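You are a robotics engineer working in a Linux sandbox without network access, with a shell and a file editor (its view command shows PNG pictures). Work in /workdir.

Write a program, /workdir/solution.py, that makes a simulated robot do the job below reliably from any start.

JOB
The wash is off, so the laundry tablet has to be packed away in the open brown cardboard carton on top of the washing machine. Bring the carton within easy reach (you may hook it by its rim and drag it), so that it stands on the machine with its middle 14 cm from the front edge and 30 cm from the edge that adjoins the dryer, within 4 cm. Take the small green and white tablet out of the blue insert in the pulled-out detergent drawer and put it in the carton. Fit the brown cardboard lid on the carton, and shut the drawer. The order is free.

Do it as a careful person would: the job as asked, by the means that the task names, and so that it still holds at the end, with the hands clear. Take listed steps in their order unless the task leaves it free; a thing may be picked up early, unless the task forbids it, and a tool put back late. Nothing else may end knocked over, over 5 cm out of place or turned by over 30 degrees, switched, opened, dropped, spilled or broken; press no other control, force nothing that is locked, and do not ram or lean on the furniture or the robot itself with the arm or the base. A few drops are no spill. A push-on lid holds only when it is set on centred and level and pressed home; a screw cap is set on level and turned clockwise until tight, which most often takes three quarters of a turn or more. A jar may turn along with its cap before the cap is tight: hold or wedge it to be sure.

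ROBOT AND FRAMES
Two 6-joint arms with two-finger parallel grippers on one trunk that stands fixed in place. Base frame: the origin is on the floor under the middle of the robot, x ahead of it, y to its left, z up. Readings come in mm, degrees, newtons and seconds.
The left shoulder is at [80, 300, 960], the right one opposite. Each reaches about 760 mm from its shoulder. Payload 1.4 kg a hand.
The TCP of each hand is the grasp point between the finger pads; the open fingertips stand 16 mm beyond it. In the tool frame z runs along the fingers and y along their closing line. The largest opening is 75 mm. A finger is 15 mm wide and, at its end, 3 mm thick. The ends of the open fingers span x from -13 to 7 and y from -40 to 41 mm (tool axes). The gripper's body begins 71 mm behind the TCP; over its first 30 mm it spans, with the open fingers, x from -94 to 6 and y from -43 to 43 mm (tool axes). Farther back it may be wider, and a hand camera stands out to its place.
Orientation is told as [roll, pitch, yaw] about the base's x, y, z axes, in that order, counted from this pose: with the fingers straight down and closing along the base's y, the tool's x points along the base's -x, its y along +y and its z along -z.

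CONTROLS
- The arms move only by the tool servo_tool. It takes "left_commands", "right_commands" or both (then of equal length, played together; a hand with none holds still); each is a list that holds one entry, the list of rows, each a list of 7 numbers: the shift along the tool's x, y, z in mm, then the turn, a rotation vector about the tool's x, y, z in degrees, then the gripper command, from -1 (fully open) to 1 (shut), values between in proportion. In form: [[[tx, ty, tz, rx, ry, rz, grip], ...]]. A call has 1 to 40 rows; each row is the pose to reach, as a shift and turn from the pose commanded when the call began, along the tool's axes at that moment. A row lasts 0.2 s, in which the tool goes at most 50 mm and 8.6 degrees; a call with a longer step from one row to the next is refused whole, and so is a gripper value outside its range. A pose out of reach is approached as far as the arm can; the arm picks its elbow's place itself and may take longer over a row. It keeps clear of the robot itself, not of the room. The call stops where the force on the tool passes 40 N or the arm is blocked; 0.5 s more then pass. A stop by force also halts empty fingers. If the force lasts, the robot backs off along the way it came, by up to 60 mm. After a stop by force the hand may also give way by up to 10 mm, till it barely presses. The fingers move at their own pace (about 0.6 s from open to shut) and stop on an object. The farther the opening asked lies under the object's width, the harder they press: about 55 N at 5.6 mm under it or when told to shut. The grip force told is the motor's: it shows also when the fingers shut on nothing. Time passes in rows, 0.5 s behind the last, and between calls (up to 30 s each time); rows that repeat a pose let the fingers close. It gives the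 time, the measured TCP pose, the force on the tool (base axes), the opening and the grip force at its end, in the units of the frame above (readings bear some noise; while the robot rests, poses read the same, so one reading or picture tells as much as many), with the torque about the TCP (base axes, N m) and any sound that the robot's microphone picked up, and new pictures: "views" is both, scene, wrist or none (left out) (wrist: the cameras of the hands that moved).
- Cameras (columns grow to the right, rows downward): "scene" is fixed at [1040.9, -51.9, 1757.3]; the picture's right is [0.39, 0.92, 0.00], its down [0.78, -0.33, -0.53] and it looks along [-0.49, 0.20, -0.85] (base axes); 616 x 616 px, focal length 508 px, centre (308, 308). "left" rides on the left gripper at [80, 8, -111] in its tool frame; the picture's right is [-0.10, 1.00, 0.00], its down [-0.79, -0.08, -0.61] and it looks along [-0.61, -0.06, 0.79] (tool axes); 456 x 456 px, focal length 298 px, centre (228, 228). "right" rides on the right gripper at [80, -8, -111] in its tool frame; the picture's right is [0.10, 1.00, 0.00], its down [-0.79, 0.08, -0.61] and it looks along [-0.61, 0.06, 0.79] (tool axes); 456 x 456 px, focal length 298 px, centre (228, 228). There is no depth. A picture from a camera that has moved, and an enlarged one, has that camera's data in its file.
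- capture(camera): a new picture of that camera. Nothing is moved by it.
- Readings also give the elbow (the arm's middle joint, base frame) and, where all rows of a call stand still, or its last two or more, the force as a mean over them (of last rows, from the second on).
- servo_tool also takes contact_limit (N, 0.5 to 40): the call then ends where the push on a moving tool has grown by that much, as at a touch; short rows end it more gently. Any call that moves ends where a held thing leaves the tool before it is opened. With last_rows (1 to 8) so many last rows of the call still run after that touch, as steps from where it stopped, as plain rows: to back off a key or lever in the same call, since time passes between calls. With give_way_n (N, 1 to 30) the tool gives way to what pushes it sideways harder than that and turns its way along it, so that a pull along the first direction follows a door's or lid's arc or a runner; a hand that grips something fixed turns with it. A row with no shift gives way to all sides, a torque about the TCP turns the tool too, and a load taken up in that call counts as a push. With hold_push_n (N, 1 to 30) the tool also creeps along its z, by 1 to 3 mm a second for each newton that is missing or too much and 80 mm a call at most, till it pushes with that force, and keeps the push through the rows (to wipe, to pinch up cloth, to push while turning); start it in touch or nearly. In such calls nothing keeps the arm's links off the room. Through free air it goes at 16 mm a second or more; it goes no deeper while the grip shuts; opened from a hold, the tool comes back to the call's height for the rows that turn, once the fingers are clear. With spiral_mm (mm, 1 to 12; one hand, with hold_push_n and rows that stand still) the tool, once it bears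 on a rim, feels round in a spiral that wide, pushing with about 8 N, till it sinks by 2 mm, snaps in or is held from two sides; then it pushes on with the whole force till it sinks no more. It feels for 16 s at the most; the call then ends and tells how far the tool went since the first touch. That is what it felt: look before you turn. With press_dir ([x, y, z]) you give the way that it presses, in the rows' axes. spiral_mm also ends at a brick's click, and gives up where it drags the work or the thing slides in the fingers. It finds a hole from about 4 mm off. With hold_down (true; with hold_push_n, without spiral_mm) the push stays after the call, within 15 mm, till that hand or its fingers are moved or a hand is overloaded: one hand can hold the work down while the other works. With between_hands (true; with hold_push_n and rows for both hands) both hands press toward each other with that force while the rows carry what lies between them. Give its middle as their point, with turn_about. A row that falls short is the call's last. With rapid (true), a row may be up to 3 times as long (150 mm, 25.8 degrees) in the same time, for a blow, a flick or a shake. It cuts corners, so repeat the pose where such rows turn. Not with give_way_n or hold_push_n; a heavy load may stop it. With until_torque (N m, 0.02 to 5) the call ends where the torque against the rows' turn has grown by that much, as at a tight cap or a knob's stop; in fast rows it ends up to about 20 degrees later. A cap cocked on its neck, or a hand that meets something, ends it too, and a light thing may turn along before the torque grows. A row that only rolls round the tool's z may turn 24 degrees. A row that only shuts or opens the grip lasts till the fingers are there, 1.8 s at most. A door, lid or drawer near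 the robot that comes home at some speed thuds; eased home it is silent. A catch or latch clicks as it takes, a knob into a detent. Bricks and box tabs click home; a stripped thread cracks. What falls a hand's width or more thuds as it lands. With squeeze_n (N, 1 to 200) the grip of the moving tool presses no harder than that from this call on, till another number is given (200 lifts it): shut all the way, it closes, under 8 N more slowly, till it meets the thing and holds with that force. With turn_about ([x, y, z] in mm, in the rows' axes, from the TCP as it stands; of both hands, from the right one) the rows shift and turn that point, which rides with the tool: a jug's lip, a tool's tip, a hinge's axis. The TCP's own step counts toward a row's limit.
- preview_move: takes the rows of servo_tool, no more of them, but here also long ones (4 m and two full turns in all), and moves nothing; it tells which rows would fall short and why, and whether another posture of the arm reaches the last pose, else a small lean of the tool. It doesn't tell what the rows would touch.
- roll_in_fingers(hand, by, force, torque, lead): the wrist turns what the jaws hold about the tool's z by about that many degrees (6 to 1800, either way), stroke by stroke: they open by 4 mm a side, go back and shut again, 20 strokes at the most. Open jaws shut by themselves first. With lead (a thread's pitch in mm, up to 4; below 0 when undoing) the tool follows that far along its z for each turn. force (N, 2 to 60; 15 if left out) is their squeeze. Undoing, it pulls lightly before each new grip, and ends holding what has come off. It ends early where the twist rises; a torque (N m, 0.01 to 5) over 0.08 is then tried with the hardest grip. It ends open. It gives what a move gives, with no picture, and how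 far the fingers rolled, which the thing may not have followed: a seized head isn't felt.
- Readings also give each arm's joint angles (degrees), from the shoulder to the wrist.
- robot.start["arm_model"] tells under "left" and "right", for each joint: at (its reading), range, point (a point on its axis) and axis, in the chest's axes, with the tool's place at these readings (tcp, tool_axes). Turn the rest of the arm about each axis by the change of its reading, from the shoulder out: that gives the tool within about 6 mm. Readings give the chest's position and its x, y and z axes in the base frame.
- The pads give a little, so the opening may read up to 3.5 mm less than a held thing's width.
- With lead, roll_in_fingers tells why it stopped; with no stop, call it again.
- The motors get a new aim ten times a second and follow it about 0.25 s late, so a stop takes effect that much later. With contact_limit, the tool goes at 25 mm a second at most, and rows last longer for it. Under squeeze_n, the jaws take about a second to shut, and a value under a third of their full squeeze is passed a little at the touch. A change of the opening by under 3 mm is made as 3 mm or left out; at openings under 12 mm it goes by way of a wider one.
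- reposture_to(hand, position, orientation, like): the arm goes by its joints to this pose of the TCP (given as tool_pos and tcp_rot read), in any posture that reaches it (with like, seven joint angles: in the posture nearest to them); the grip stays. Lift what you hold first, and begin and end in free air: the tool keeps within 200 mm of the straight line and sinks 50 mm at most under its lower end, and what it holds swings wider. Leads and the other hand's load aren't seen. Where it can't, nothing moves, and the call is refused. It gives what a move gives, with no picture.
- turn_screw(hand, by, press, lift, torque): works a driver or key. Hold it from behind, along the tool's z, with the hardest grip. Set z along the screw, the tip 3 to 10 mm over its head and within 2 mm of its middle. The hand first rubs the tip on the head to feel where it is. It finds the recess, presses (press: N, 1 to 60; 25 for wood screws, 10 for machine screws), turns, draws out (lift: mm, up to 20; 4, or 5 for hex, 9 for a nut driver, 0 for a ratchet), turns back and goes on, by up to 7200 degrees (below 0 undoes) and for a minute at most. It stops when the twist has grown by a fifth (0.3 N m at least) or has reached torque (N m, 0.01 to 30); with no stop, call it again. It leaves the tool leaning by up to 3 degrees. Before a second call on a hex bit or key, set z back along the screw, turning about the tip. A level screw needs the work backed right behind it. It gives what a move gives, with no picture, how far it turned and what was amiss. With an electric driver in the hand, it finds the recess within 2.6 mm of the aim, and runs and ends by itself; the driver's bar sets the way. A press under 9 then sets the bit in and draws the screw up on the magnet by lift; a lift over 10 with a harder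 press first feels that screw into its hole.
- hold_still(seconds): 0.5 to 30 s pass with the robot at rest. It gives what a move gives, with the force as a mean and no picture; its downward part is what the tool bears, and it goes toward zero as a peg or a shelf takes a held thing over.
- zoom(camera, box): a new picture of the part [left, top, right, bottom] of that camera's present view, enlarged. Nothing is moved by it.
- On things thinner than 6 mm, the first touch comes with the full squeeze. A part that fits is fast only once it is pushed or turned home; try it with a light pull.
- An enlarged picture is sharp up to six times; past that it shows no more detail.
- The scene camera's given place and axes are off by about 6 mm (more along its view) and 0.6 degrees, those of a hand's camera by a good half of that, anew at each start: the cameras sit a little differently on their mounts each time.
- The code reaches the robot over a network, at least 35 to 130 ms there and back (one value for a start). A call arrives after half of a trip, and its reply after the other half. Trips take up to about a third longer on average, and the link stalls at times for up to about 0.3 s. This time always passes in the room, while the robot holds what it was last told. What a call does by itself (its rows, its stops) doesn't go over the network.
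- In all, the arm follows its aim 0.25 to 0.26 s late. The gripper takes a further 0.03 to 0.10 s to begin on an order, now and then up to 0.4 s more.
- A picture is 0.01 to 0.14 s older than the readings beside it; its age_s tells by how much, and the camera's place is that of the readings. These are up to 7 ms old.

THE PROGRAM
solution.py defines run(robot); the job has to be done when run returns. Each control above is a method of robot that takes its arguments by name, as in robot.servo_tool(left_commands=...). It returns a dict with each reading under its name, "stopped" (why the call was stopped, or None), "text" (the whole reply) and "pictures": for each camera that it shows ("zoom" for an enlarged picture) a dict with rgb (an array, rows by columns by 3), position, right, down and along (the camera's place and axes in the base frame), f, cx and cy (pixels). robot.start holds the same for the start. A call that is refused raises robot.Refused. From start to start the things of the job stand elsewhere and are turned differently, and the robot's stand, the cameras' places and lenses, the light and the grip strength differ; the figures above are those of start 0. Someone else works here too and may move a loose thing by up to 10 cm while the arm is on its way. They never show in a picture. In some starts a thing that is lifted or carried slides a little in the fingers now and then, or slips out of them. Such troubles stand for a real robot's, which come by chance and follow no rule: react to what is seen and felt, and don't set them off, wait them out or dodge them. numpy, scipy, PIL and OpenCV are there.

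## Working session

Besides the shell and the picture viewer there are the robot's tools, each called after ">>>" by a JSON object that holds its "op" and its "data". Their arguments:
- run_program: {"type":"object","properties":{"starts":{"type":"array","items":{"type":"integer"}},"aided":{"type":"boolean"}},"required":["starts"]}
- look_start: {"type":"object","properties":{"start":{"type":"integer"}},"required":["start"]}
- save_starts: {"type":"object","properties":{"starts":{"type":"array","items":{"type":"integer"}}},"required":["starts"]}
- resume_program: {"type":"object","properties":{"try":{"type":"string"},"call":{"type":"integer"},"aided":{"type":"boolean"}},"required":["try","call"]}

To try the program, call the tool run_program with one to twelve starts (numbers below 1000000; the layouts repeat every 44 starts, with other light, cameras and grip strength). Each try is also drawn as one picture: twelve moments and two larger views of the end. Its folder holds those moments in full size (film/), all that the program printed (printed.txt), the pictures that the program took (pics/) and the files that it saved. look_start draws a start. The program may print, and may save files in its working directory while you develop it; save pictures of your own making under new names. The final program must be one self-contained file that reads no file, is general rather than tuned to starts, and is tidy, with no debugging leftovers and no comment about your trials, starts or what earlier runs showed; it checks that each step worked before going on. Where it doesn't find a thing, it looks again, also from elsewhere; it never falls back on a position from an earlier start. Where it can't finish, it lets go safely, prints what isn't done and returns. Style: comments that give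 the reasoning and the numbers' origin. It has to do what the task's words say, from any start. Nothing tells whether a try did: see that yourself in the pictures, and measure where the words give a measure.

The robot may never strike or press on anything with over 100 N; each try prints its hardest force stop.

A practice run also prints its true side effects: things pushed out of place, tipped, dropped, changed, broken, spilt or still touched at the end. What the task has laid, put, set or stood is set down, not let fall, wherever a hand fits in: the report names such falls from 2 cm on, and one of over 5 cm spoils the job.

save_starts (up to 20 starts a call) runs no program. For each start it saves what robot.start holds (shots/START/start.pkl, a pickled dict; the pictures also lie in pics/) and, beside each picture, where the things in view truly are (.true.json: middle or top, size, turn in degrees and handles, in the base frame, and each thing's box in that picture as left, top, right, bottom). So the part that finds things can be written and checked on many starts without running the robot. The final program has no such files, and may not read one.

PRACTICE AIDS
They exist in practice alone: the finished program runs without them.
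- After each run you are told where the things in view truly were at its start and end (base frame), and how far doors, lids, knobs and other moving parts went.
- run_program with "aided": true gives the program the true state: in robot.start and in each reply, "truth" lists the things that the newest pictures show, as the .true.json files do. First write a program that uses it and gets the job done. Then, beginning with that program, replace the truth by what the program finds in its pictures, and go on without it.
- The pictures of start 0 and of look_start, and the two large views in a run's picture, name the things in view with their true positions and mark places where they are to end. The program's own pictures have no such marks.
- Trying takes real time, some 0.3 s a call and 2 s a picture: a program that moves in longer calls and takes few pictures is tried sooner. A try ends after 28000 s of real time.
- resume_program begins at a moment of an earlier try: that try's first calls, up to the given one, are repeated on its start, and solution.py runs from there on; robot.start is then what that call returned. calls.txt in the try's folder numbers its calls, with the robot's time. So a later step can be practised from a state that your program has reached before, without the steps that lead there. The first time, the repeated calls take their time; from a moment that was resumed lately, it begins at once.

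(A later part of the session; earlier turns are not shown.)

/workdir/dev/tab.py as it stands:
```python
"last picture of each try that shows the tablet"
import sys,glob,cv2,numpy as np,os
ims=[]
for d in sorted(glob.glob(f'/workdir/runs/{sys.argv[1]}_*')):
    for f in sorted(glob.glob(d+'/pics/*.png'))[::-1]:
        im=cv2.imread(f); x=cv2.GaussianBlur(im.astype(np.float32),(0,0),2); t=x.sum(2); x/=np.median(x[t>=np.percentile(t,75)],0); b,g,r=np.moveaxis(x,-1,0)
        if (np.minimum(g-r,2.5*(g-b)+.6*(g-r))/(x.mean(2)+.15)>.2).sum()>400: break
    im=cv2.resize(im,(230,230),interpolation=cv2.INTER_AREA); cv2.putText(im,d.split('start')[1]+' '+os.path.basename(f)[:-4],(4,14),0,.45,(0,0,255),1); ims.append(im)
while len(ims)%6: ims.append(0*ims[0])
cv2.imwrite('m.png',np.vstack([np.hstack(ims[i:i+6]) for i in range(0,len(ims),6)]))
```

>>> {"op": "run_program", "data": {"starts": [490,491,492,493,494,495,496,497,498,499,500,501]}}

```text
start 490: the program ran to its end; ended at 276 s after 219 calls; force stops 0; side effects: none; picture: runs/065_start490/film.png
truly, at the start (base frame, mm): keepsake box middle [732.0, 395.0, 898.0], turned -19.0 degrees; washing machine top top [590.0, 260.0, 850.0], turned -90.0 degrees; laundry tablet middle [404.0, -58.0, 754.0], turned -90.0 degrees; keepsake box lid middle [411.0, 251.0, 862.0], turned 13.0 degrees; washing machine detergent drawer middle [404.0, -83.0, 763.0], slid to 170.0 (shut 0.0, open 170.0); detergent insert middle [404.0, -58.0, 766.0], turned 0.0 degrees; washing machine programme dial middle [582.0, 19.0, 779.0], turned to 0.0 degrees (shut 0.0, open 300.0)
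truly, at the end (base frame, mm): keepsake box middle [588.0, 184.0, 898.0], turned -63.0 degrees; keepsake box lid middle [589.0, 184.0, 936.0], turned -63.0 degrees; washing machine detergent drawer middle [404.0, 87.0, 763.0], slid to 0.0 (shut 0.0, open 170.0)
truly, parts that move: washing machine detergent drawer slides from 0 (shut) to 170 (open) mm: 170 at the start, 0 to 170 on the way, 0 at the end; washing machine programme dial turns from 0 (shut) to 300 (open) degrees: 0 at the start, 0 to 0 on the way, 0 at the end; washing machine door turns from 0 (shut) to 125 (open) degrees: 0 at the start, 0 to 0 on the way, 0 at the end
Done.

start 491: the program ran to its end; ended at 289 s after 200 calls; force stops 0; side effects: none; picture: runs/065_start491/film.png
truly, at the start (base frame, mm): keepsake box middle [746.0, 403.0, 898.0], turned 6.0 degrees; laundry tablet middle [454.0, -8.0, 754.0], turned -90.0 degrees; keepsake box lid middle [440.0, 443.0, 862.0], turned 61.0 degrees; washing machine detergent drawer middle [454.0, -33.0, 763.0], slid to 170.0 (shut 0.0, open 170.0); detergent insert middle [454.0, -8.0, 766.0], turned 0.0 degrees; laundry soap bar middle [818.0, 210.0, 864.0], turned -90.0 degrees
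truly, at the end (base frame, mm): keepsake box middle [622.0, 247.0, 898.0], turned 2.0 degrees; washing machine top top [640.0, 310.0, 850.0], turned -90.0 degrees; keepsake box lid middle [621.0, 248.0, 936.0], turned 2.0 degrees; washing machine detergent drawer middle [454.0, 137.0, 763.0], slid to 0.0 (shut 0.0, open 170.0)
truly, parts that move: washing machine detergent drawer slides from 0 (shut) to 170 (open) mm: 170 at the start, -0 to 170 on the way, 0 at the end; washing machine start key slides from 0 (shut) to 2 (open) mm: -0 at the start, -0 to -0 on the way, -0 at the end; washing machine power key slides from 0 (shut) to 2 (open) mm: -0 at the start, -0 to -0 on the way, -0 at the end; washing machine door turns from 0 (shut) to 125 (open) degrees: 0 at the start, 0 to 0 on the way, 0 at the end; washing machine programme dial turns from 0 (shut) to 300 (open) degrees: 0 at the start, 0 to 0 on the way, 0 at the end
Done.

start 492: the program ran to its end; ended at 261 s after 196 calls; force stops 0; side effects: none; picture: runs/065_start492/film.png
truly, at the start (base frame, mm): keepsake box middle [609.0, 443.0, 898.0], turned -94.0 degrees; washing machine top top [640.0, 310.0, 850.0], turned -90.0 degrees; laundry tablet middle [454.0, -8.0, 754.0], turned -90.0 degrees; keepsake box lid middle [424.0, 397.0, 862.0], turned -78.0 degrees; washing machine detergent drawer middle [454.0, -33.0, 763.0], slid to 170.0 (shut 0.0, open 170.0); detergent insert middle [454.0, -8.0, 766.0], turned 0.0 degrees; washing machine programme dial middle [632.0, 69.0, 779.0], turned to 0.0 degrees (shut 0.0, open 300.0)
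truly, at the end (base frame, mm): keepsake box middle [636.0, 238.0, 898.0], turned -92.0 degrees; keepsake box lid middle [636.0, 240.0, 936.0], turned -92.0 degrees; washing machine detergent drawer middle [454.0, 137.0, 763.0], slid to -0.0 (shut 0.0, open 170.0)
truly, parts that move: washing machine detergent drawer slides from 0 (shut) to 170 (open) mm: 170 at the start, -0 to 170 on the way, -0 at the end; washing machine programme dial turns from 0 (shut) to 300 (open) degrees: 0 at the start, 0 to 0 on the way, 0 at the end; washing machine door turns from 0 (shut) to 125 (open) degrees: 0 at the start, 0 to 0 on the way, 0 at the end; washing machine start key slides from 0 (shut) to 2 (open) mm: -0 at the start, -0 to -0 on the way, -0 at the end; washing machine power key slides from 0 (shut) to 2 (open) mm: -0 at the start, -0 to -0 on the way, -0 at the end
Done.

start 493: the program ran to its end; ended at 344 s after 259 calls; force stops 1, the hardest at 40 N; side effects: none; picture: runs/065_start493/film.png
truly, at the start (base frame, mm): keepsake box middle [769.0, 377.0, 898.0], turned -8.0 degrees; washing machine top top [690.0, 360.0, 850.0], turned -90.0 degrees; laundry tablet middle [504.0, 42.0, 754.0], turned -90.0 degrees; keepsake box lid middle [476.0, 352.0, 862.0], turned 175.0 degrees; washing machine detergent drawer middle [504.0, 17.0, 763.0], slid to 170.0 (shut 0.0, open 170.0); detergent insert middle [504.0, 42.0, 766.0], turned 0.0 degrees
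truly, at the end (base frame, mm): keepsake box middle [663.0, 294.0, 898.0], turned -7.0 degrees; washing machine top top [690.0, 360.0, 850.0], turned -90.0 degrees; keepsake box lid middle [664.0, 294.0, 936.0], turned 173.0 degrees; washing machine detergent drawer middle [504.0, 187.0, 763.0], slid to 0.0 (shut 0.0, open 170.0)
truly, parts that move: washing machine detergent drawer slides from 0 (shut) to 170 (open) mm: 170 at the start, -0 to 170 on the way, 0 at the end; washing machine start key slides from 0 (shut) to 2 (open) mm: -0 at the start, -0 to -0 on the way, -0 at the end; washing machine power key slides from 0 (shut) to 2 (open) mm: -0 at the start, -0 to -0 on the way, -0 at the end; washing machine door turns from 0 (shut) to 125 (open) degrees: 0 at the start, 0 to 0 on the way, 0 at the end; washing machine programme dial turns from 0 (shut) to 300 (open) degrees: 0 at the start, 0 to 0 on the way, 0 at the end
Setback: the finger has slipped on the lid
Setback: the finger has slipped on the lid
Done.

start 494: the program ran to its end; ended at 236 s after 182 calls; force stops 0; side effects: none; picture: runs/065_start494/film.png
truly, at the start (base frame, mm): keepsake box middle [689.0, 288.0, 898.0], turned 56.0 degrees; washing machine top top [640.0, 310.0, 850.0], turned -90.0 degrees; laundry tablet middle [454.0, -8.0, 754.0], turned -90.0 degrees; keepsake box lid middle [429.0, 412.0, 862.0], turned 74.0 degrees; washing machine detergent drawer middle [454.0, -33.0, 763.0], slid to 170.0 (shut 0.0, open 170.0); detergent insert middle [454.0, -8.0, 766.0], turned 0.0 degrees; washing machine programme dial middle [632.0, 69.0, 779.0], turned to 0.0 degrees (shut 0.0, open 300.0)
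truly, at the end (base frame, mm): keepsake box middle [634.0, 233.0, 898.0], turned 58.0 degrees; keepsake box lid middle [635.0, 234.0, 936.0], turned 58.0 degrees; washing machine detergent drawer middle [454.0, 137.0, 763.0], slid to 0.0 (shut 0.0, open 170.0)
truly, parts that move: washing machine detergent drawer slides from 0 (shut) to 170 (open) mm: 170 at the start, -0 to 170 on the way, 0 at the end; washing machine programme dial turns from 0 (shut) to 300 (open) degrees: 0 at the start, 0 to 0 on the way, 0 at the end; washing machine start key slides from 0 (shut) to 2 (open) mm: -0 at the start, -0 to -0 on the way, -0 at the end; washing machine power key slides from 0 (shut) to 2 (open) mm: -0 at the start, -0 to -0 on the way, -0 at the end; washing machine door turns from 0 (shut) to 125 (open) degrees: 0 at the start, 0 to 0 on the way, 0 at the end
Done.

start 495: the program ran to its end; ended at 345 s after 261 calls; force stops 0; side effects: none; picture: runs/065_start495/film.png
truly, at the start (base frame, mm): keepsake box middle [702.0, 428.0, 898.0], turned 163.0 degrees; washing machine top top [640.0, 310.0, 850.0], turned -90.0 degrees; laundry tablet middle [454.0, -8.0, 754.0], turned -90.0 degrees; keepsake box lid middle [463.0, 410.0, 862.0], turned -167.0 degrees; washing machine detergent drawer middle [454.0, -33.0, 763.0], slid to 170.0 (shut 0.0, open 170.0); detergent insert middle [454.0, -8.0, 766.0], turned 0.0 degrees; washing machine programme dial middle [632.0, 69.0, 779.0], turned to 0.0 degrees (shut 0.0, open 300.0); laundry soap bar middle [805.0, 210.0, 864.0], turned -90.0 degrees
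truly, at the end (base frame, mm): keepsake box middle [638.0, 248.0, 898.0], turned -168.0 degrees; keepsake box lid middle [639.0, 250.0, 936.0], turned -168.0 degrees; washing machine detergent drawer middle [454.0, 137.0, 763.0], slid to -0.0 (shut 0.0, open 170.0)
truly, parts that move: washing machine detergent drawer slides from 0 (shut) to 170 (open) mm: 170 at the start, -0 to 170 on the way, -0 at the end; washing machine programme dial turns from 0 (shut) to 300 (open) degrees: 0 at the start, 0 to 0 on the way, 0 at the end; washing machine start key slides from 0 (shut) to 2 (open) mm: -0 at the start, -0 to -0 on the way, -0 at the end; washing machine power key slides from 0 (shut) to 2 (open) mm: -0 at the start, -0 to -0 on the way, -0 at the end; washing machine door turns from 0 (shut) to 125 (open) degrees: 0 at the start, 0 to 0 on the way, 0 at the end
Done.

start 496: the program ran to its end; ended at 285 s after 208 calls; force stops 0; side effects: none; picture: runs/065_start496/film.png
truly, at the start (base frame, mm): keepsake box middle [640.0, 379.0, 898.0], turned -146.0 degrees; washing machine top top [590.0, 260.0, 850.0], turned -90.0 degrees; laundry tablet middle [404.0, -58.0, 754.0], turned -90.0 degrees; keepsake box lid middle [384.0, 288.0, 862.0], turned 104.0 degrees; washing machine detergent drawer middle [404.0, -83.0, 763.0], slid to 170.0 (shut 0.0, open 170.0); washing machine programme dial middle [582.0, 19.0, 779.0], turned to 0.0 degrees (shut 0.0, open 300.0); detergent insert middle [404.0, -58.0, 766.0], turned 0.0 degrees; laundry soap bar middle [810.0, 134.0, 864.0], turned -90.0 degrees; washing machine start key middle [777.0, 27.0, 775.0], slid to -0.0 (shut 0.0, open 2.0); washing machine power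 key middle [832.0, 27.0, 775.0], slid to -0.0 (shut 0.0, open 2.0); washing machine door middle [588.0, 11.0, 510.0], turned to 0.0 degrees (shut 0.0, open 125.0)
truly, at the end (base frame, mm): keepsake box middle [576.0, 200.0, 898.0], turned -148.0 degrees; keepsake box lid middle [578.0, 200.0, 936.0], turned 32.0 degrees; washing machine detergent drawer middle [404.0, 87.0, 763.0], slid to -0.0 (shut 0.0, open 170.0)
truly, parts that move: washing machine detergent drawer slides from 0 (shut) to 170 (open) mm: 170 at the start, -0 to 170 on the way, -0 at the end; washing machine programme dial turns from 0 (shut) to 300 (open) degrees: 0 at the start, 0 to 0 on the way, 0 at the end; washing machine start key slides from 0 (shut) to 2 (open) mm: -0 at the start, -0 to -0 on the way, -0 at the end; washing machine power key slides from 0 (shut) to 2 (open) mm: -0 at the start, -0 to -0 on the way, -0 at the end; washing machine door turns from 0 (shut) to 125 (open) degrees: 0 at the start, 0 to 0 on the way, 0 at the end
Setback: the finger has slipped on the lid
Done.

start 497: the program ran to its end; ended at 337 s after 264 calls; force stops 0; side effects: none; picture: runs/065_start497/film.png
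truly, at the start (base frame, mm): keepsake box middle [758.0, 208.0, 898.0], turned 20.0 degrees; washing machine top top [690.0, 210.0, 850.0], turned -90.0 degrees; laundry tablet middle [504.0, -108.0, 754.0], turned -90.0 degrees; keepsake box lid middle [509.0, 178.0, 862.0], turned 46.0 degrees; washing machine detergent drawer middle [504.0, -133.0, 763.0], slid to 170.0 (shut 0.0, open 170.0); detergent insert middle [504.0, -108.0, 766.0], turned 0.0 degrees; washing machine programme dial middle [682.0, -31.0, 779.0], turned to 0.0 degrees (shut 0.0, open 300.0)
truly, at the end (base frame, mm): keepsake box middle [682.0, 148.0, 898.0], turned -12.0 degrees; washing machine top top [690.0, 210.0, 850.0], turned -90.0 degrees; keepsake box lid middle [681.0, 149.0, 936.0], turned -12.0 degrees; washing machine detergent drawer middle [504.0, 37.0, 763.0], slid to -0.0 (shut 0.0, open 170.0)
truly, parts that move: washing machine detergent drawer slides from 0 (shut) to 170 (open) mm: 170 at the start, -0 to 170 on the way, -0 at the end; washing machine programme dial turns from 0 (shut) to 300 (open) degrees: 0 at the start, 0 to 0 on the way, 0 at the end; washing machine door turns from 0 (shut) to 125 (open) degrees: 0 at the start, 0 to 0 on the way, 0 at the end; washing machine start key slides from 0 (shut) to 2 (open) mm: -0 at the start, -0 to -0 on the way, -0 at the end; washing machine power key slides from 0 (shut) to 2 (open) mm: -0 at the start, -0 to -0 on the way, -0 at the end
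Done.

start 498: the program ran to its end; ended at 259 s after 192 calls; force stops 0; side effects: none; picture: runs/065_start498/film.png
truly, at the start (base frame, mm): keepsake box middle [615.0, -346.0, 898.0], turned -158.0 degrees; washing machine top top [686.0, -318.0, 850.0], turned 135.0 degrees; laundry tablet middle [593.0, 38.0, 754.0], turned 135.0 degrees; keepsake box lid middle [741.0, -141.0, 862.0], turned 161.0 degrees; washing machine detergent drawer middle [575.0, 56.0, 763.0], slid to 170.0 (shut 0.0, open 170.0); laundry soap bar middle [400.0, -343.0, 864.0], turned 135.0 degrees; washing machine power key middle [350.0, -325.0, 775.0], slid to -0.0 (shut 0.0, open 2.0); washing machine start key middle [389.0, -286.0, 775.0], slid to -0.0 (shut 0.0, open 2.0); washing machine programme dial middle [521.0, -142.0, 779.0], turned to 0.0 degrees (shut 0.0, open 300.0); detergent insert middle [593.0, 38.0, 766.0], turned -135.0 degrees
truly, at the end (base frame, mm): keepsake box middle [632.0, -267.0, 898.0], turned -170.0 degrees; keepsake box lid middle [633.0, -268.0, 936.0], turned -170.0 degrees; washing machine detergent drawer middle [695.0, -64.0, 763.0], slid to 0.0 (shut 0.0, open 170.0); laundry soap bar middle [400.0, -343.0, 864.0], turned 135.0 degrees
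truly, parts that move: washing machine detergent drawer slides from 0 (shut) to 170 (open) mm: 170 at the start, -0 to 170 on the way, 0 at the end; washing machine power key slides from 0 (shut) to 2 (open) mm: -0 at the start, -0 to -0 on the way, -0 at the end; washing machine start key slides from 0 (shut) to 2 (open) mm: -0 at the start, -0 to -0 on the way, -0 at the end; washing machine programme dial turns from 0 (shut) to 300 (open) degrees: 0 at the start, 0 to 0 on the way, 0 at the end; washing machine door turns from 0 (shut) to 125 (open) degrees: 0 at the start, 0 to 0 on the way, 0 at the end; tumble dryer programme dial turns from 0 (shut) to 210 (open) degrees: 0 at the start, 0 to 0 on the way, 0 at the end
Done.

start 499: the program ran to its end; ended at 312 s after 230 calls; force stops 1, the hardest at 40 N; side effects: none; picture: runs/065_start499/film.png
truly, at the start (base frame, mm): keepsake box middle [588.0, -461.0, 898.0], turned 132.0 degrees; washing machine top top [686.0, -318.0, 850.0], turned 135.0 degrees; laundry tablet middle [593.0, 38.0, 754.0], turned 135.0 degrees; keepsake box lid middle [718.0, -112.0, 862.0], turned 103.0 degrees; washing machine detergent drawer middle [575.0, 56.0, 763.0], slid to 170.0 (shut 0.0, open 170.0); tumble dryer programme dial middle [170.0, -464.0, 779.0], turned to 0.0 degrees (shut 0.0, open 210.0); laundry soap bar middle [403.0, -346.0, 864.0], turned 135.0 degrees; washing machine power key middle [350.0, -325.0, 775.0], slid to -0.0 (shut 0.0, open 2.0); detergent insert middle [593.0, 38.0, 766.0], turned -135.0 degrees; washing machine start key middle [389.0, -286.0, 775.0], slid to -0.0 (shut 0.0, open 2.0); tumble dryer cord middle [569.0, -769.0, 781.0]; tumble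 dryer door middle [74.0, -550.0, 510.0], turned to 0.0 degrees (shut 0.0, open 125.0); tumble dryer plug middle [583.0, -781.0, 1080.0], turned -135.0 degrees; washing machine cord middle [648.0, -703.0, 777.0]
truly, at the end (base frame, mm): keepsake box middle [632.0, -254.0, 898.0], turned 134.0 degrees; keepsake box lid middle [631.0, -255.0, 936.0], turned 135.0 degrees; washing machine detergent drawer middle [695.0, -64.0, 763.0], slid to 0.0 (shut 0.0, open 170.0); laundry soap bar middle [403.0, -346.0, 864.0], turned 135.0 degrees
truly, parts that move: washing machine detergent drawer slides from 0 (shut) to 170 (open) mm: 170 at the start, -0 to 170 on the way, 0 at the end; tumble dryer programme dial turns from 0 (shut) to 210 (open) degrees: 0 at the start, 0 to 0 on the way, 0 at the end; washing machine power key slides from 0 (shut) to 2 (open) mm: -0 at the start, -0 to -0 on the way, -0 at the end; washing machine start key slides from 0 (shut) to 2 (open) mm: -0 at the start, -0 to -0 on the way, -0 at the end; tumble dryer door turns from 0 (shut) to 125 (open) degrees: 0 at the start, 0 to 0 on the way, 0 at the end; washing machine programme dial turns from 0 (shut) to 300 (open) degrees: 0 at the start, 0 to 0 on the way, 0 at the end; washing machine door turns from 0 (shut) to 125 (open) degrees: 0 at the start, 0 to 0 on the way, 0 at the end
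Setback: something holds the hand back
Done.

start 500: the program ran to its end; ended at 270 s after 194 calls; force stops 0; side effects: none; picture: runs/065_start500/film.png
truly, at the start (base frame, mm): keepsake box middle [783.0, 331.0, 898.0], turned -178.0 degrees; washing machine top top [640.0, 210.0, 850.0], turned -90.0 degrees; laundry tablet middle [454.0, -108.0, 754.0], turned -90.0 degrees; keepsake box lid middle [467.0, 133.0, 862.0], turned -136.0 degrees; washing machine detergent drawer middle [454.0, -133.0, 763.0], slid to 170.0 (shut 0.0, open 170.0); detergent insert middle [454.0, -108.0, 766.0], turned 0.0 degrees; washing machine programme dial middle [632.0, -31.0, 779.0], turned to 0.0 degrees (shut 0.0, open 300.0)
truly, at the end (base frame, mm): keepsake box middle [623.0, 142.0, 898.0], turned -179.0 degrees; washing machine top top [640.0, 210.0, 850.0], turned -90.0 degrees; keepsake box lid middle [622.0, 143.0, 936.0], turned -179.0 degrees; washing machine detergent drawer middle [454.0, 37.0, 763.0], slid to 0.0 (shut 0.0, open 170.0)
truly, parts that move: washing machine detergent drawer slides from 0 (shut) to 170 (open) mm: 170 at the start, 0 to 170 on the way, 0 at the end; washing machine programme dial turns from 0 (shut) to 300 (open) degrees: 0 at the start, 0 to 0 on the way, 0 at the end; washing machine start key slides from 0 (shut) to 2 (open) mm: -0 at the start, -0 to -0 on the way, -0 at the end; washing machine power key slides from 0 (shut) to 2 (open) mm: -0 at the start, -0 to -0 on the way, -0 at the end; washing machine door turns from 0 (shut) to 125 (open) degrees: 0 at the start, 0 to 0 on the way, 0 at the end
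Done.

start 501: the program ran to its end; ended at 278 s after 209 calls; force stops 0; side effects: none; picture: runs/065_start501/film.png
truly, at the start (base frame, mm): keepsake box middle [714.0, 377.0, 898.0], turned 9.0 degrees; washing machine top top [640.0, 210.0, 850.0], turned -90.0 degrees; laundry tablet middle [454.0, -108.0, 754.0], turned -90.0 degrees; keepsake box lid middle [494.0, 332.0, 862.0], turned 96.0 degrees; washing machine detergent drawer middle [454.0, -133.0, 763.0], slid to 170.0 (shut 0.0, open 170.0); detergent insert middle [454.0, -108.0, 766.0], turned 0.0 degrees; washing machine programme dial middle [632.0, -31.0, 779.0], turned to 0.0 degrees (shut 0.0, open 300.0)
truly, at the end (base frame, mm): keepsake box middle [626.0, 147.0, 898.0], turned 22.0 degrees; washing machine top top [640.0, 210.0, 850.0], turned -90.0 degrees; keepsake box lid middle [628.0, 147.0, 936.0], turned 22.0 degrees; washing machine detergent drawer middle [454.0, 37.0, 763.0], slid to 0.0 (shut 0.0, open 170.0)
truly, parts that move: washing machine detergent drawer slides from 0 (shut) to 170 (open) mm: 170 at the start, 0 to 170 on the way, 0 at the end; washing machine programme dial turns from 0 (shut) to 300 (open) degrees: 0 at the start, 0 to 0 on the way, 0 at the end; washing machine door turns from 0 (shut) to 125 (open) degrees: 0 at the start, 0 to 0 on the way, 0 at the end; washing machine power key slides from 0 (shut) to 2 (open) mm: -0 at the start, -0 to -0 on the way, -0 at the end; washing machine start key slides from 0 (shut) to 2 (open) mm: -0 at the start, -0 to -0 on the way, -0 at the end
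Done.
```

```bash
cd /workdir/dev; python3 tab.py 065; grep -n -i "stop" ../runs/065_start49[39]/calls.txt | cut -c1-220; ls ../runs/065_start499/pics | grep png | tr '\n' ' '
```

```text
000_left.png 000_right.png 000_scene.png 001_left.png 003_right.png 005_scene.png 009_scene.png 010_scene.png 011_zoom.png 012_zoom.png 013_zoom.png 017_zoom.png 019_right.png 024_zoom.png 025_zoom.png 027_zoom.png 032_scene.png 033_zoom.png 034_zoom.png 035_zoom.png 041_right.png 054_zoom.png 057_right.png 063_zoom.png 068_scene.png 069_zoom.png 070_zoom.png 071_zoom.png 076_left.png 096_scene.png 097_zoom.png 098_zoom.png 099_zoom.png 103_zoom.png 109_scene.png 110_zoom.png 111_zoom.png 112_zoom.png 116_zoom.png 119_right.png 123_zoom.png 124_zoom.png 127_zoom.png 129_zoom.png 134_scene.png 135_zoom.png 136_zoom.png 137_zoom.png 140_zoom.png 145_right.png 149_zoom.png 150_zoom.png 153_zoom.png 155_zoom.png 159_scene.png 160_zoom.png 161_zoom.png 162_zoom.png 165_zoom.png 167_left.png 180_zoom.png 181_zoom.png 184_zoom.png 191_zoom.png 192_zoom.png 201_zoom.png 206_scene.png 207_zoom.png 210_zoom.png 214_left.png 219_zoom.png 222_scene.png 223_zoom.png 226_zoom.png 230_left.png 234_zoom.png 237_zoom.png 240_scene.png 241_zoom.png 244_zoom.png 248_right.png 252_zoom.png 257_scene.png 258_zoom.png 
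```

View /workdir/dev/m.png

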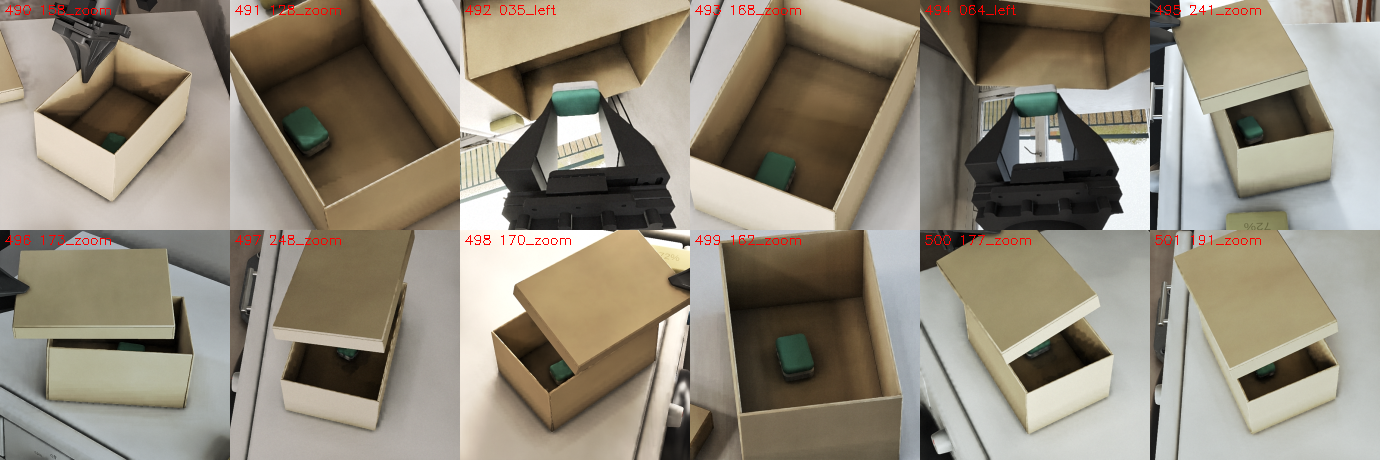

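View /workdir/runs/065_start499/film.png

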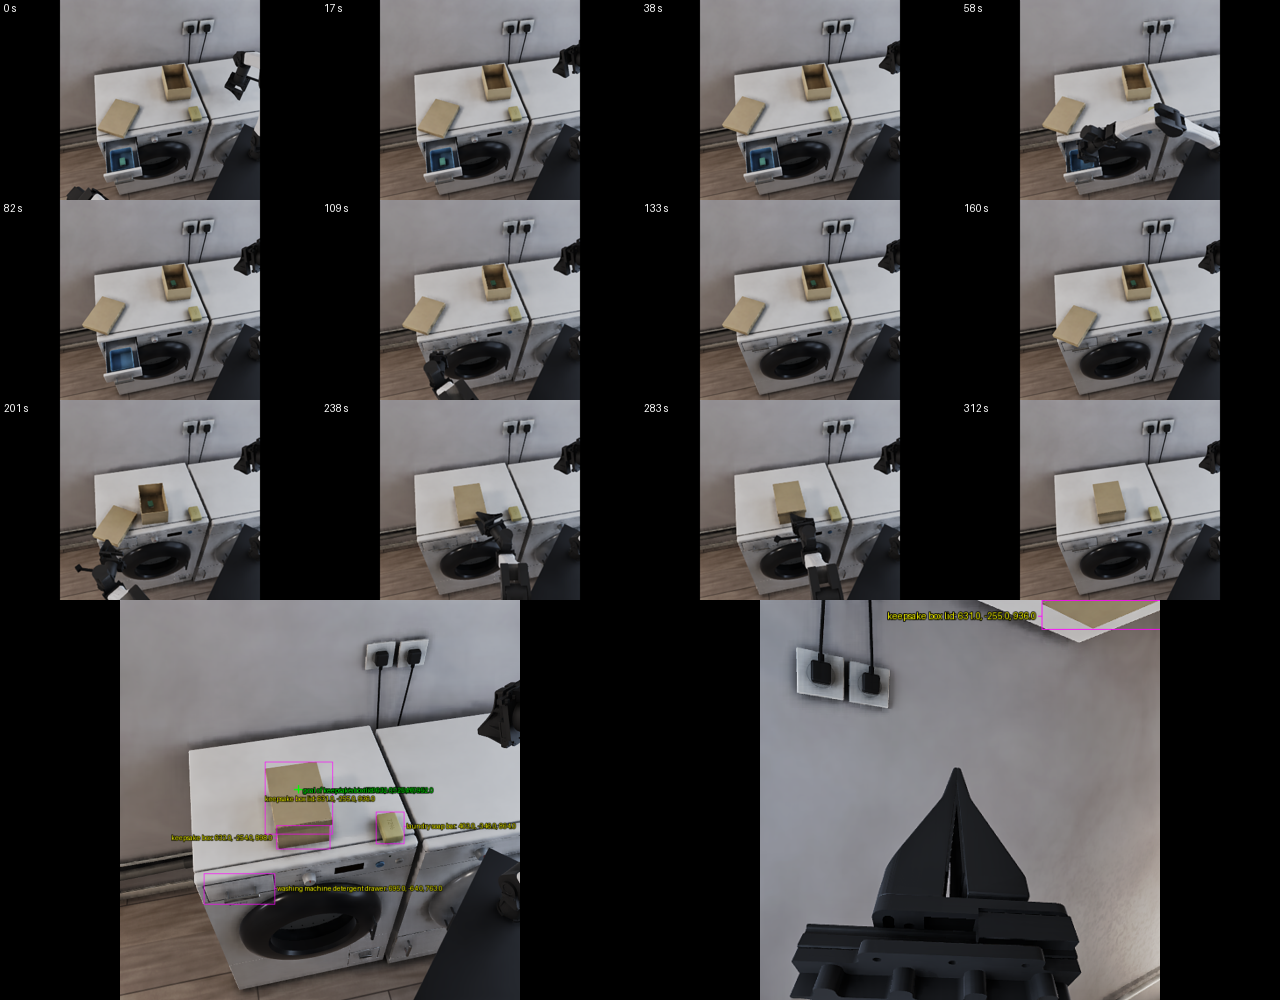

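>>> {"op": "run_program", "data": {"starts": [502,503,504,505,506,507,508,509,510,511,512,513]}}

```text
start 502: the program ran to its end; ended at 292 s after 224 calls; force stops 0; side effects: none; picture: runs/066_start502/film.png
truly, at the start (base frame, mm): keepsake box middle [660.0, 563.0, 898.0], turned 127.0 degrees; washing machine top top [590.0, 460.0, 850.0], turned -90.0 degrees; laundry tablet middle [404.0, 142.0, 754.0], turned -90.0 degrees; keepsake box lid middle [384.0, 515.0, 862.0], turned 84.0 degrees; washing machine detergent drawer middle [404.0, 117.0, 763.0], slid to 170.0 (shut 0.0, open 170.0)
truly, at the end (base frame, mm): keepsake box middle [587.0, 380.0, 898.0], turned 83.0 degrees; keepsake box lid middle [588.0, 381.0, 936.0], turned 83.0 degrees; washing machine detergent drawer middle [404.0, 287.0, 763.0], slid to -0.0 (shut 0.0, open 170.0); folded t-shirt middle [374.0, -804.0, 1109.0], turned 179.0 degrees; folded t-shirt middle [384.0, -806.0, 1165.0], turned 179.0 degrees; folded t-shirt middle [375.0, -802.0, 1221.0], turned -179.0 degrees; folded t-shirt middle [381.0, -808.0, 1193.0], turned 179.0 degrees; folded t-shirt middle [383.0, -805.0, 1081.0], turned 180.0 degrees; folded t-shirt middle [382.0, -814.0, 1137.0], turned -180.0 degrees
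truly, parts that move: washing machine detergent drawer slides from 0 (shut) to 170 (open) mm: 170 at the start, 0 to 170 on the way, -0 at the end; washing machine programme dial turns from 0 (shut) to 300 (open) degrees: 0 at the start, 0 to 0 on the way, 0 at the end; washing machine start key slides from 0 (shut) to 2 (open) mm: -0 at the start, -0 to -0 on the way, -0 at the end; washing machine power key slides from 0 (shut) to 2 (open) mm: -0 at the start, -0 to -0 on the way, -0 at the end; washing machine door turns from 0 (shut) to 125 (open) degrees: 0 at the start, 0 to 0 on the way, 0 at the end
Done.

start 503: the program ran to its end; ended at 261 s after 206 calls; force stops 0; side effects: none; picture: runs/066_start503/film.png
truly, at the start (base frame, mm): keepsake box middle [669.0, 567.0, 898.0], turned 147.0 degrees; washing machine top top [590.0, 460.0, 850.0], turned -90.0 degrees; laundry tablet middle [404.0, 142.0, 754.0], turned -90.0 degrees; keepsake box lid middle [375.0, 565.0, 862.0], turned -73.0 degrees; washing machine detergent drawer middle [404.0, 117.0, 763.0], slid to 170.0 (shut 0.0, open 170.0)
truly, at the end (base frame, mm): keepsake box middle [582.0, 384.0, 898.0], turned 89.0 degrees; keepsake box lid middle [583.0, 385.0, 936.0], turned -91.0 degrees; washing machine detergent drawer middle [404.0, 287.0, 763.0], slid to 0.0 (shut 0.0, open 170.0); folded t-shirt middle [375.0, -802.0, 1221.0], turned -179.0 degrees; folded t-shirt middle [384.0, -806.0, 1165.0], turned 179.0 degrees; folded t-shirt middle [374.0, -804.0, 1109.0], turned 179.0 degrees; folded t-shirt middle [381.0, -808.0, 1193.0], turned 179.0 degrees; folded t-shirt middle [382.0, -814.0, 1137.0], turned -180.0 degrees; folded t-shirt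 middle [383.0, -805.0, 1081.0], turned 180.0 degrees
truly, parts that move: washing machine detergent drawer slides from 0 (shut) to 170 (open) mm: 170 at the start, -0 to 170 on the way, 0 at the end; washing machine programme dial turns from 0 (shut) to 300 (open) degrees: 0 at the start, 0 to 0 on the way, 0 at the end; washing machine start key slides from 0 (shut) to 2 (open) mm: -0 at the start, -0 to -0 on the way, -0 at the end; washing machine power key slides from 0 (shut) to 2 (open) mm: -0 at the start, -0 to -0 on the way, -0 at the end; washing machine door turns from 0 (shut) to 125 (open) degrees: 0 at the start, 0 to 0 on the way, 0 at the end
Done.

start 504: the program ran to its end; ended at 337 s after 245 calls; force stops 0; side effects: none; picture: runs/066_start504/film.png
truly, at the start (base frame, mm): keepsake box middle [741.0, 379.0, 898.0], turned 8.0 degrees; washing machine top top [590.0, 360.0, 850.0], turned -90.0 degrees; laundry tablet middle [404.0, 42.0, 754.0], turned -90.0 degrees; keepsake box lid middle [453.0, 229.0, 862.0], turned 100.0 degrees; washing machine detergent drawer middle [404.0, 17.0, 763.0], slid to 170.0 (shut 0.0, open 170.0); detergent insert middle [404.0, 42.0, 766.0], turned 0.0 degrees; washing machine programme dial middle [582.0, 119.0, 779.0], turned to 0.0 degrees (shut 0.0, open 300.0)
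truly, at the end (base frame, mm): keepsake box middle [593.0, 259.0, 898.0], turned 25.0 degrees; keepsake box lid middle [593.0, 259.0, 936.0], turned 24.0 degrees; washing machine detergent drawer middle [404.0, 187.0, 763.0], slid to -0.0 (shut 0.0, open 170.0)
truly, parts that move: washing machine detergent drawer slides from 0 (shut) to 170 (open) mm: 170 at the start, -0 to 170 on the way, -0 at the end; washing machine programme dial turns from 0 (shut) to 300 (open) degrees: 0 at the start, 0 to 0 on the way, 0 at the end; washing machine start key slides from 0 (shut) to 2 (open) mm: -0 at the start, -0 to -0 on the way, -0 at the end; washing machine power key slides from 0 (shut) to 2 (open) mm: -0 at the start, -0 to -0 on the way, -0 at the end; washing machine door turns from 0 (shut) to 125 (open) degrees: 0 at the start, 0 to 0 on the way, 0 at the end
Done.

start 505: the program ran to its end; ended at 354 s after 257 calls; force stops 0; side effects: none; picture: runs/066_start505/film.png
truly, at the start (base frame, mm): keepsake box middle [389.0, 895.0, 898.0], turned 133.0 degrees; washing machine top top [375.0, 672.0, 850.0], turned -45.0 degrees; laundry tablet middle [468.0, 315.0, 754.0], turned -45.0 degrees; keepsake box lid middle [281.0, 613.0, 862.0], turned -15.0 degrees; washing machine detergent drawer middle [486.0, 297.0, 763.0], slid to 170.0 (shut 0.0, open 170.0); detergent insert middle [468.0, 315.0, 766.0], turned 45.0 degrees; washing machine programme dial middle [540.0, 496.0, 779.0], turned to 0.0 degrees (shut 0.0, open 300.0); washing machine door middle [549.0, 494.0, 510.0], turned to 0.0 degrees (shut 0.0, open 125.0); washing machine start key middle [672.0, 640.0, 775.0], slid to -0.0 (shut 0.0, open 2.0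)
truly, at the end (base frame, mm): keepsake box middle [418.0, 612.0, 898.0], turned -166.0 degrees; keepsake box lid middle [416.0, 610.0, 936.0], turned 14.0 degrees; washing machine detergent drawer middle [366.0, 418.0, 763.0], slid to -0.0 (shut 0.0, open 170.0)
truly, parts that move: washing machine detergent drawer slides from 0 (shut) to 170 (open) mm: 170 at the start, -0 to 170 on the way, -0 at the end; washing machine programme dial turns from 0 (shut) to 300 (open) degrees: 0 at the start, 0 to 0 on the way, 0 at the end; washing machine door turns from 0 (shut) to 125 (open) degrees: 0 at the start, 0 to 0 on the way, 0 at the end; washing machine start key slides from 0 (shut) to 2 (open) mm: -0 at the start, -0 to -0 on the way, -0 at the end; washing machine power key slides from 0 (shut) to 2 (open) mm: -0 at the start, -0 to -0 on the way, -0 at the end; tumble dryer programme dial turns from 0 (shut) to 210 (open) degrees: 0 at the start, 0 to 0 on the way, 0 at the end
Done.

start 506: the program ran to its end; ended at 306 s after 225 calls; force stops 0; side effects: none; picture: runs/066_start506/film.png
truly, at the start (base frame, mm): keepsake box middle [627.0, 595.0, 898.0], turned 35.0 degrees; washing machine top top [590.0, 460.0, 850.0], turned -90.0 degrees; laundry tablet middle [404.0, 142.0, 754.0], turned -90.0 degrees; keepsake box lid middle [381.0, 530.0, 862.0], turned -86.0 degrees; washing machine detergent drawer middle [404.0, 117.0, 763.0], slid to 170.0 (shut 0.0, open 170.0)
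truly, at the end (base frame, mm): keepsake box middle [578.0, 384.0, 898.0], turned 80.0 degrees; keepsake box lid middle [578.0, 385.0, 936.0], turned -100.0 degrees; washing machine detergent drawer middle [404.0, 287.0, 763.0], slid to 0.0 (shut 0.0, open 170.0); folded t-shirt middle [375.0, -802.0, 1221.0], turned -179.0 degrees; folded t-shirt middle [384.0, -806.0, 1165.0], turned 179.0 degrees; folded t-shirt middle [381.0, -808.0, 1193.0], turned 179.0 degrees; folded t-shirt middle [374.0, -804.0, 1109.0], turned 179.0 degrees; folded t-shirt middle [382.0, -814.0, 1137.0], turned -180.0 degrees; folded t-shirt middle [383.0, -805.0, 1081.0], turned 180.0 degrees
truly, parts that move: washing machine detergent drawer slides from 0 (shut) to 170 (open) mm: 170 at the start, -0 to 170 on the way, 0 at the end; washing machine programme dial turns from 0 (shut) to 300 (open) degrees: 0 at the start, 0 to 0 on the way, 0 at the end; washing machine door turns from 0 (shut) to 125 (open) degrees: 0 at the start, 0 to 0 on the way, 0 at the end
Done.

start 507: the program ran to its end; ended at 294 s after 227 calls; force stops 0; side effects: none; picture: runs/066_start507/film.png
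truly, at the start (base frame, mm): keepsake box middle [712.0, 526.0, 898.0], turned -88.0 degrees; washing machine top top [590.0, 360.0, 850.0], turned -90.0 degrees; laundry tablet middle [404.0, 42.0, 754.0], turned -90.0 degrees; keepsake box lid middle [387.0, 458.0, 862.0], turned -135.0 degrees; washing machine detergent drawer middle [404.0, 17.0, 763.0], slid to 170.0 (shut 0.0, open 170.0); washing machine programme dial middle [582.0, 119.0, 779.0], turned to 0.0 degrees (shut 0.0, open 300.0); detergent insert middle [404.0, 42.0, 766.0], turned 0.0 degrees; laundry soap bar middle [810.0, 310.0, 864.0], turned -90.0 degrees
truly, at the end (base frame, mm): keepsake box middle [590.0, 268.0, 898.0], turned -42.0 degrees; washing machine top top [590.0, 360.0, 850.0], turned -90.0 degrees; keepsake box lid middle [592.0, 268.0, 936.0], turned 138.0 degrees; washing machine detergent drawer middle [404.0, 187.0, 763.0], slid to -0.0 (shut 0.0, open 170.0)
truly, parts that move: washing machine detergent drawer slides from 0 (shut) to 170 (open) mm: 170 at the start, -0 to 170 on the way, -0 at the end; washing machine programme dial turns from 0 (shut) to 300 (open) degrees: 0 at the start, 0 to 0 on the way, 0 at the end; washing machine power key slides from 0 (shut) to 2 (open) mm: -0 at the start, -0 to -0 on the way, -0 at the end; washing machine door turns from 0 (shut) to 125 (open) degrees: 0 at the start, 0 to 0 on the way, 0 at the end
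Done.

start 508: the program ran to its end; ended at 299 s after 221 calls; force stops 0; side effects: none; picture: runs/066_start508/film.png
truly, at the start (base frame, mm): keepsake box middle [717.0, 380.0, 898.0], turned 148.0 degrees; washing machine top top [640.0, 310.0, 850.0], turned -90.0 degrees; laundry tablet middle [454.0, -8.0, 754.0], turned -90.0 degrees; keepsake box lid middle [410.0, 389.0, 862.0], turned -90.0 degrees; washing machine detergent drawer middle [454.0, -33.0, 763.0], slid to 170.0 (shut 0.0, open 170.0); detergent insert middle [454.0, -8.0, 766.0], turned 0.0 degrees; washing machine programme dial middle [632.0, 69.0, 779.0], turned to 0.0 degrees (shut 0.0, open 300.0)
truly, at the end (base frame, mm): keepsake box middle [635.0, 217.0, 898.0], turned -151.0 degrees; keepsake box lid middle [635.0, 217.0, 936.0], turned -151.0 degrees; washing machine detergent drawer middle [454.0, 137.0, 763.0], slid to -0.0 (shut 0.0, open 170.0)
truly, parts that move: washing machine detergent drawer slides from 0 (shut) to 170 (open) mm: 170 at the start, -0 to 170 on the way, -0 at the end; washing machine programme dial turns from 0 (shut) to 300 (open) degrees: 0 at the start, 0 to 0 on the way, 0 at the end; washing machine start key slides from 0 (shut) to 2 (open) mm: -0 at the start, -0 to -0 on the way, -0 at the end; washing machine power key slides from 0 (shut) to 2 (open) mm: -0 at the start, -0 to -0 on the way, -0 at the end; washing machine door turns from 0 (shut) to 125 (open) degrees: 0 at the start, 0 to 0 on the way, 0 at the end
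Done.

start 509: the program ran to its end; ended at 288 s after 225 calls; force stops 0; side effects: none; picture: runs/066_start509/film.png
truly, at the start (base frame, mm): keepsake box middle [690.0, 427.0, 898.0], turned 37.0 degrees; washing machine top top [640.0, 310.0, 850.0], turned -90.0 degrees; laundry tablet middle [454.0, -8.0, 754.0], turned -90.0 degrees; keepsake box lid middle [440.0, 264.0, 862.0], turned -166.0 degrees; washing machine detergent drawer middle [454.0, -33.0, 763.0], slid to 170.0 (shut 0.0, open 170.0); detergent insert middle [454.0, -8.0, 766.0], turned 0.0 degrees; washing machine programme dial middle [632.0, 69.0, 779.0], turned to 0.0 degrees (shut 0.0, open 300.0)
truly, at the end (base frame, mm): keepsake box middle [634.0, 230.0, 898.0], turned 142.0 degrees; keepsake box lid middle [635.0, 231.0, 936.0], turned 142.0 degrees; washing machine detergent drawer middle [454.0, 136.0, 763.0], slid to 0.2 (shut 0.0, open 170.0)
truly, parts that move: washing machine detergent drawer slides from 0 (shut) to 170 (open) mm: 170 at the start, -0 to 170 on the way, 0.2 at the end; washing machine programme dial turns from 0 (shut) to 300 (open) degrees: 0 at the start, 0 to 0 on the way, 0 at the end; washing machine start key slides from 0 (shut) to 2 (open) mm: -0 at the start, -0 to -0 on the way, -0 at the end; washing machine power key slides from 0 (shut) to 2 (open) mm: -0 at the start, -0 to -0 on the way, -0 at the end; washing machine door turns from 0 (shut) to 125 (open) degrees: 0 at the start, 0 to 0 on the way, 0 at the end
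Setback: the lid has been moved
Done.

start 510: the program ran to its end; ended at 303 s after 226 calls; force stops 0; side effects: none; picture: runs/066_start510/film.png
truly, at the start (base frame, mm): keepsake box middle [755.0, 302.0, 898.0], turned 177.0 degrees; washing machine top top [740.0, 210.0, 850.0], turned -90.0 degrees; laundry tablet middle [554.0, -108.0, 754.0], turned -90.0 degrees; keepsake box lid middle [531.0, 361.0, 862.0], turned 71.0 degrees; washing machine detergent drawer middle [554.0, -133.0, 763.0], slid to 170.0 (shut 0.0, open 170.0); detergent insert middle [554.0, -108.0, 766.0], turned 0.0 degrees; washing machine programme dial middle [732.0, -31.0, 779.0], turned to 0.0 degrees (shut 0.0, open 300.0)
truly, at the end (base frame, mm): keepsake box middle [734.0, 119.0, 898.0], turned -167.0 degrees; washing machine top top [740.0, 210.0, 850.0], turned -90.0 degrees; keepsake box lid middle [735.0, 118.0, 936.0], turned 13.0 degrees; washing machine detergent drawer middle [554.0, 37.0, 763.0], slid to 0.0 (shut 0.0, open 170.0)
truly, parts that move: washing machine detergent drawer slides from 0 (shut) to 170 (open) mm: 170 at the start, -0 to 170 on the way, 0 at the end; washing machine programme dial turns from 0 (shut) to 300 (open) degrees: 0 at the start, 0 to 0 on the way, 0 at the end; washing machine start key slides from 0 (shut) to 2 (open) mm: -0 at the start, -0 to -0 on the way, -0 at the end; washing machine power key slides from 0 (shut) to 2 (open) mm: -0 at the start, -0 to -0 on the way, -0 at the end; washing machine drum turns from 0 (shut) to 360 (open) degrees: 0 at the start, 0 to 0 on the way, 0 at the end; washing machine door turns from 0 (shut) to 125 (open) degrees: 0 at the start, 0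 to 0 on the way, 0 at the end
Done.

start 511: the program ran to its end; ended at 272 s after 211 calls; force stops 0; side effects: none; picture: runs/066_start511/film.png
truly, at the start (base frame, mm): keepsake box middle [317.0, 736.0, 898.0], turned 117.0 degrees; washing machine top top [375.0, 672.0, 850.0], turned -45.0 degrees; laundry tablet middle [468.0, 315.0, 754.0], turned -45.0 degrees; keepsake box lid middle [214.0, 539.0, 862.0], turned -54.0 degrees; washing machine detergent drawer middle [486.0, 297.0, 763.0], slid to 170.0 (shut 0.0, open 170.0)
truly, at the end (base frame, mm): keepsake box middle [423.0, 610.0, 898.0], turned 154.0 degrees; keepsake box lid middle [421.0, 609.0, 936.0], turned -26.0 degrees; washing machine detergent drawer middle [366.0, 418.0, 763.0], slid to -0.0 (shut 0.0, open 170.0)
truly, parts that move: washing machine detergent drawer slides from 0 (shut) to 170 (open) mm: 170 at the start, -0 to 170 on the way, -0 at the end; washing machine programme dial turns from 0 (shut) to 300 (open) degrees: 0 at the start, 0 to 0 on the way, 0 at the end; washing machine door turns from 0 (shut) to 125 (open) degrees: 0 at the start, 0 to 0 on the way, 0 at the end; washing machine start key slides from 0 (shut) to 2 (open) mm: -0 at the start, -0 to -0 on the way, -0 at the end; washing machine power key slides from 0 (shut) to 2 (open) mm: -0 at the start, -0 to -0 on the way, -0 at the end; tumble dryer programme dial turns from 0 (shut) to 210 (open) degrees: 0 at the start, 0 to 0 on the way, 0 at the end
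Done.

start 512: the program ran to its end; ended at 314 s after 230 calls; force stops 0; side effects: none; picture: runs/066_start512/film.png
truly, at the start (base frame, mm): keepsake box middle [734.0, 385.0, 898.0], turned -18.0 degrees; washing machine top top [590.0, 260.0, 850.0], turned -90.0 degrees; laundry tablet middle [404.0, -58.0, 754.0], turned -90.0 degrees; keepsake box lid middle [417.0, 351.0, 862.0], turned -63.0 degrees; washing machine detergent drawer middle [404.0, -83.0, 763.0], slid to 170.0 (shut 0.0, open 170.0); detergent insert middle [404.0, -58.0, 766.0], turned 0.0 degrees
truly, at the end (base frame, mm): keepsake box middle [583.0, 191.0, 898.0], turned -77.0 degrees; keepsake box lid middle [584.0, 193.0, 936.0], turned -77.0 degrees; washing machine detergent drawer middle [404.0, 87.0, 763.0], slid to -0.0 (shut 0.0, open 170.0)
truly, parts that move: washing machine detergent drawer slides from 0 (shut) to 170 (open) mm: 170 at the start, -0 to 170 on the way, -0 at the end; washing machine start key slides from 0 (shut) to 2 (open) mm: -0 at the start, -0 to -0 on the way, -0 at the end; washing machine power key slides from 0 (shut) to 2 (open) mm: -0 at the start, -0 to -0 on the way, -0 at the end; washing machine door turns from 0 (shut) to 125 (open) degrees: 0 at the start, 0 to 0 on the way, 0 at the end; washing machine programme dial turns from 0 (shut) to 300 (open) degrees: 0 at the start, 0 to 0 on the way, 0 at the end; tumble dryer programme dial turns from 0 (shut) to 210 (open) degrees: 0 at the start, 0 to 0 on the way, 0 at the end
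Done.

start 513: the program ran to its end; ended at 339 s after 234 calls; force stops 0; side effects: none; picture: runs/066_start513/film.png
truly, at the start (base frame, mm): keepsake box middle [316.0, 824.0, 898.0], turned -67.0 degrees; washing machine top top [375.0, 672.0, 850.0], turned -45.0 degrees; laundry tablet middle [468.0, 315.0, 754.0], turned -45.0 degrees; keepsake box lid middle [183.0, 644.0, 862.0], turned 148.0 degrees; washing machine detergent drawer middle [486.0, 297.0, 763.0], slid to 170.0 (shut 0.0, open 170.0); detergent insert middle [468.0, 315.0, 766.0], turned 45.0 degrees; washing machine programme dial middle [540.0, 496.0, 779.0], turned to 0.0 degrees (shut 0.0, open 300.0); washing machine start key middle [672.0, 640.0, 775.0], slid to -0.0 (shut 0.0, open 2.0); washing machine door middle [549.0, 494.0, 510.0], turned to 0.0 degrees (shut 0.0, open 125.0)
truly, at the end (base frame, mm): keepsake box middle [448.0, 599.0, 898.0], turned 11.0 degrees; keepsake box lid middle [456.0, 563.0, 943.0], turned -170.0 degrees; washing machine detergent drawer middle [366.0, 418.0, 763.0], slid to -0.0 (shut 0.0, open 170.0)
truly, parts that move: washing machine detergent drawer slides from 0 (shut) to 170 (open) mm: 170 at the start, -0 to 170 on the way, -0 at the end; washing machine programme dial turns from 0 (shut) to 300 (open) degrees: 0 at the start, 0 to 0 on the way, 0 at the end; washing machine start key slides from 0 (shut) to 2 (open) mm: -0 at the start, -0 to -0 on the way, -0 at the end; washing machine door turns from 0 (shut) to 125 (open) degrees: 0 at the start, 0 to 0 on the way, 0 at the end; washing machine power key slides from 0 (shut) to 2 (open) mm: -0 at the start, -0 to -0 on the way, -0 at the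 end; tumble dryer programme dial turns from 0 (shut) to 210 (open) degrees: 0 at the start, 0 to 0 on the way, 0 at the end
Setback: the carton and the lid aren't both to be seen
Setback: the carton and the lid aren't both to be seen
Setback: the carton and the lid aren't both to be seen
Setback: the carton and the lid aren't both to be seen
Setback: the carton and the lid aren't both to be seen
Setback: the carton and the lid aren't both to be seen
Setback: the carton and the lid aren't both to be seen
Setback: the carton and the lid aren't both to be seen
Setback: the carton and the lid aren't both to be seen
Setback: the carton and the lid aren't both to be seen
Setback: the carton and the lid aren't both to be seen
Setback: the carton and the lid aren't both to be seen
Setback: the carton and the lid aren't both to be seen
Setback: the carton and the lid aren't both to be seen
Not done: the lid isn't home
```

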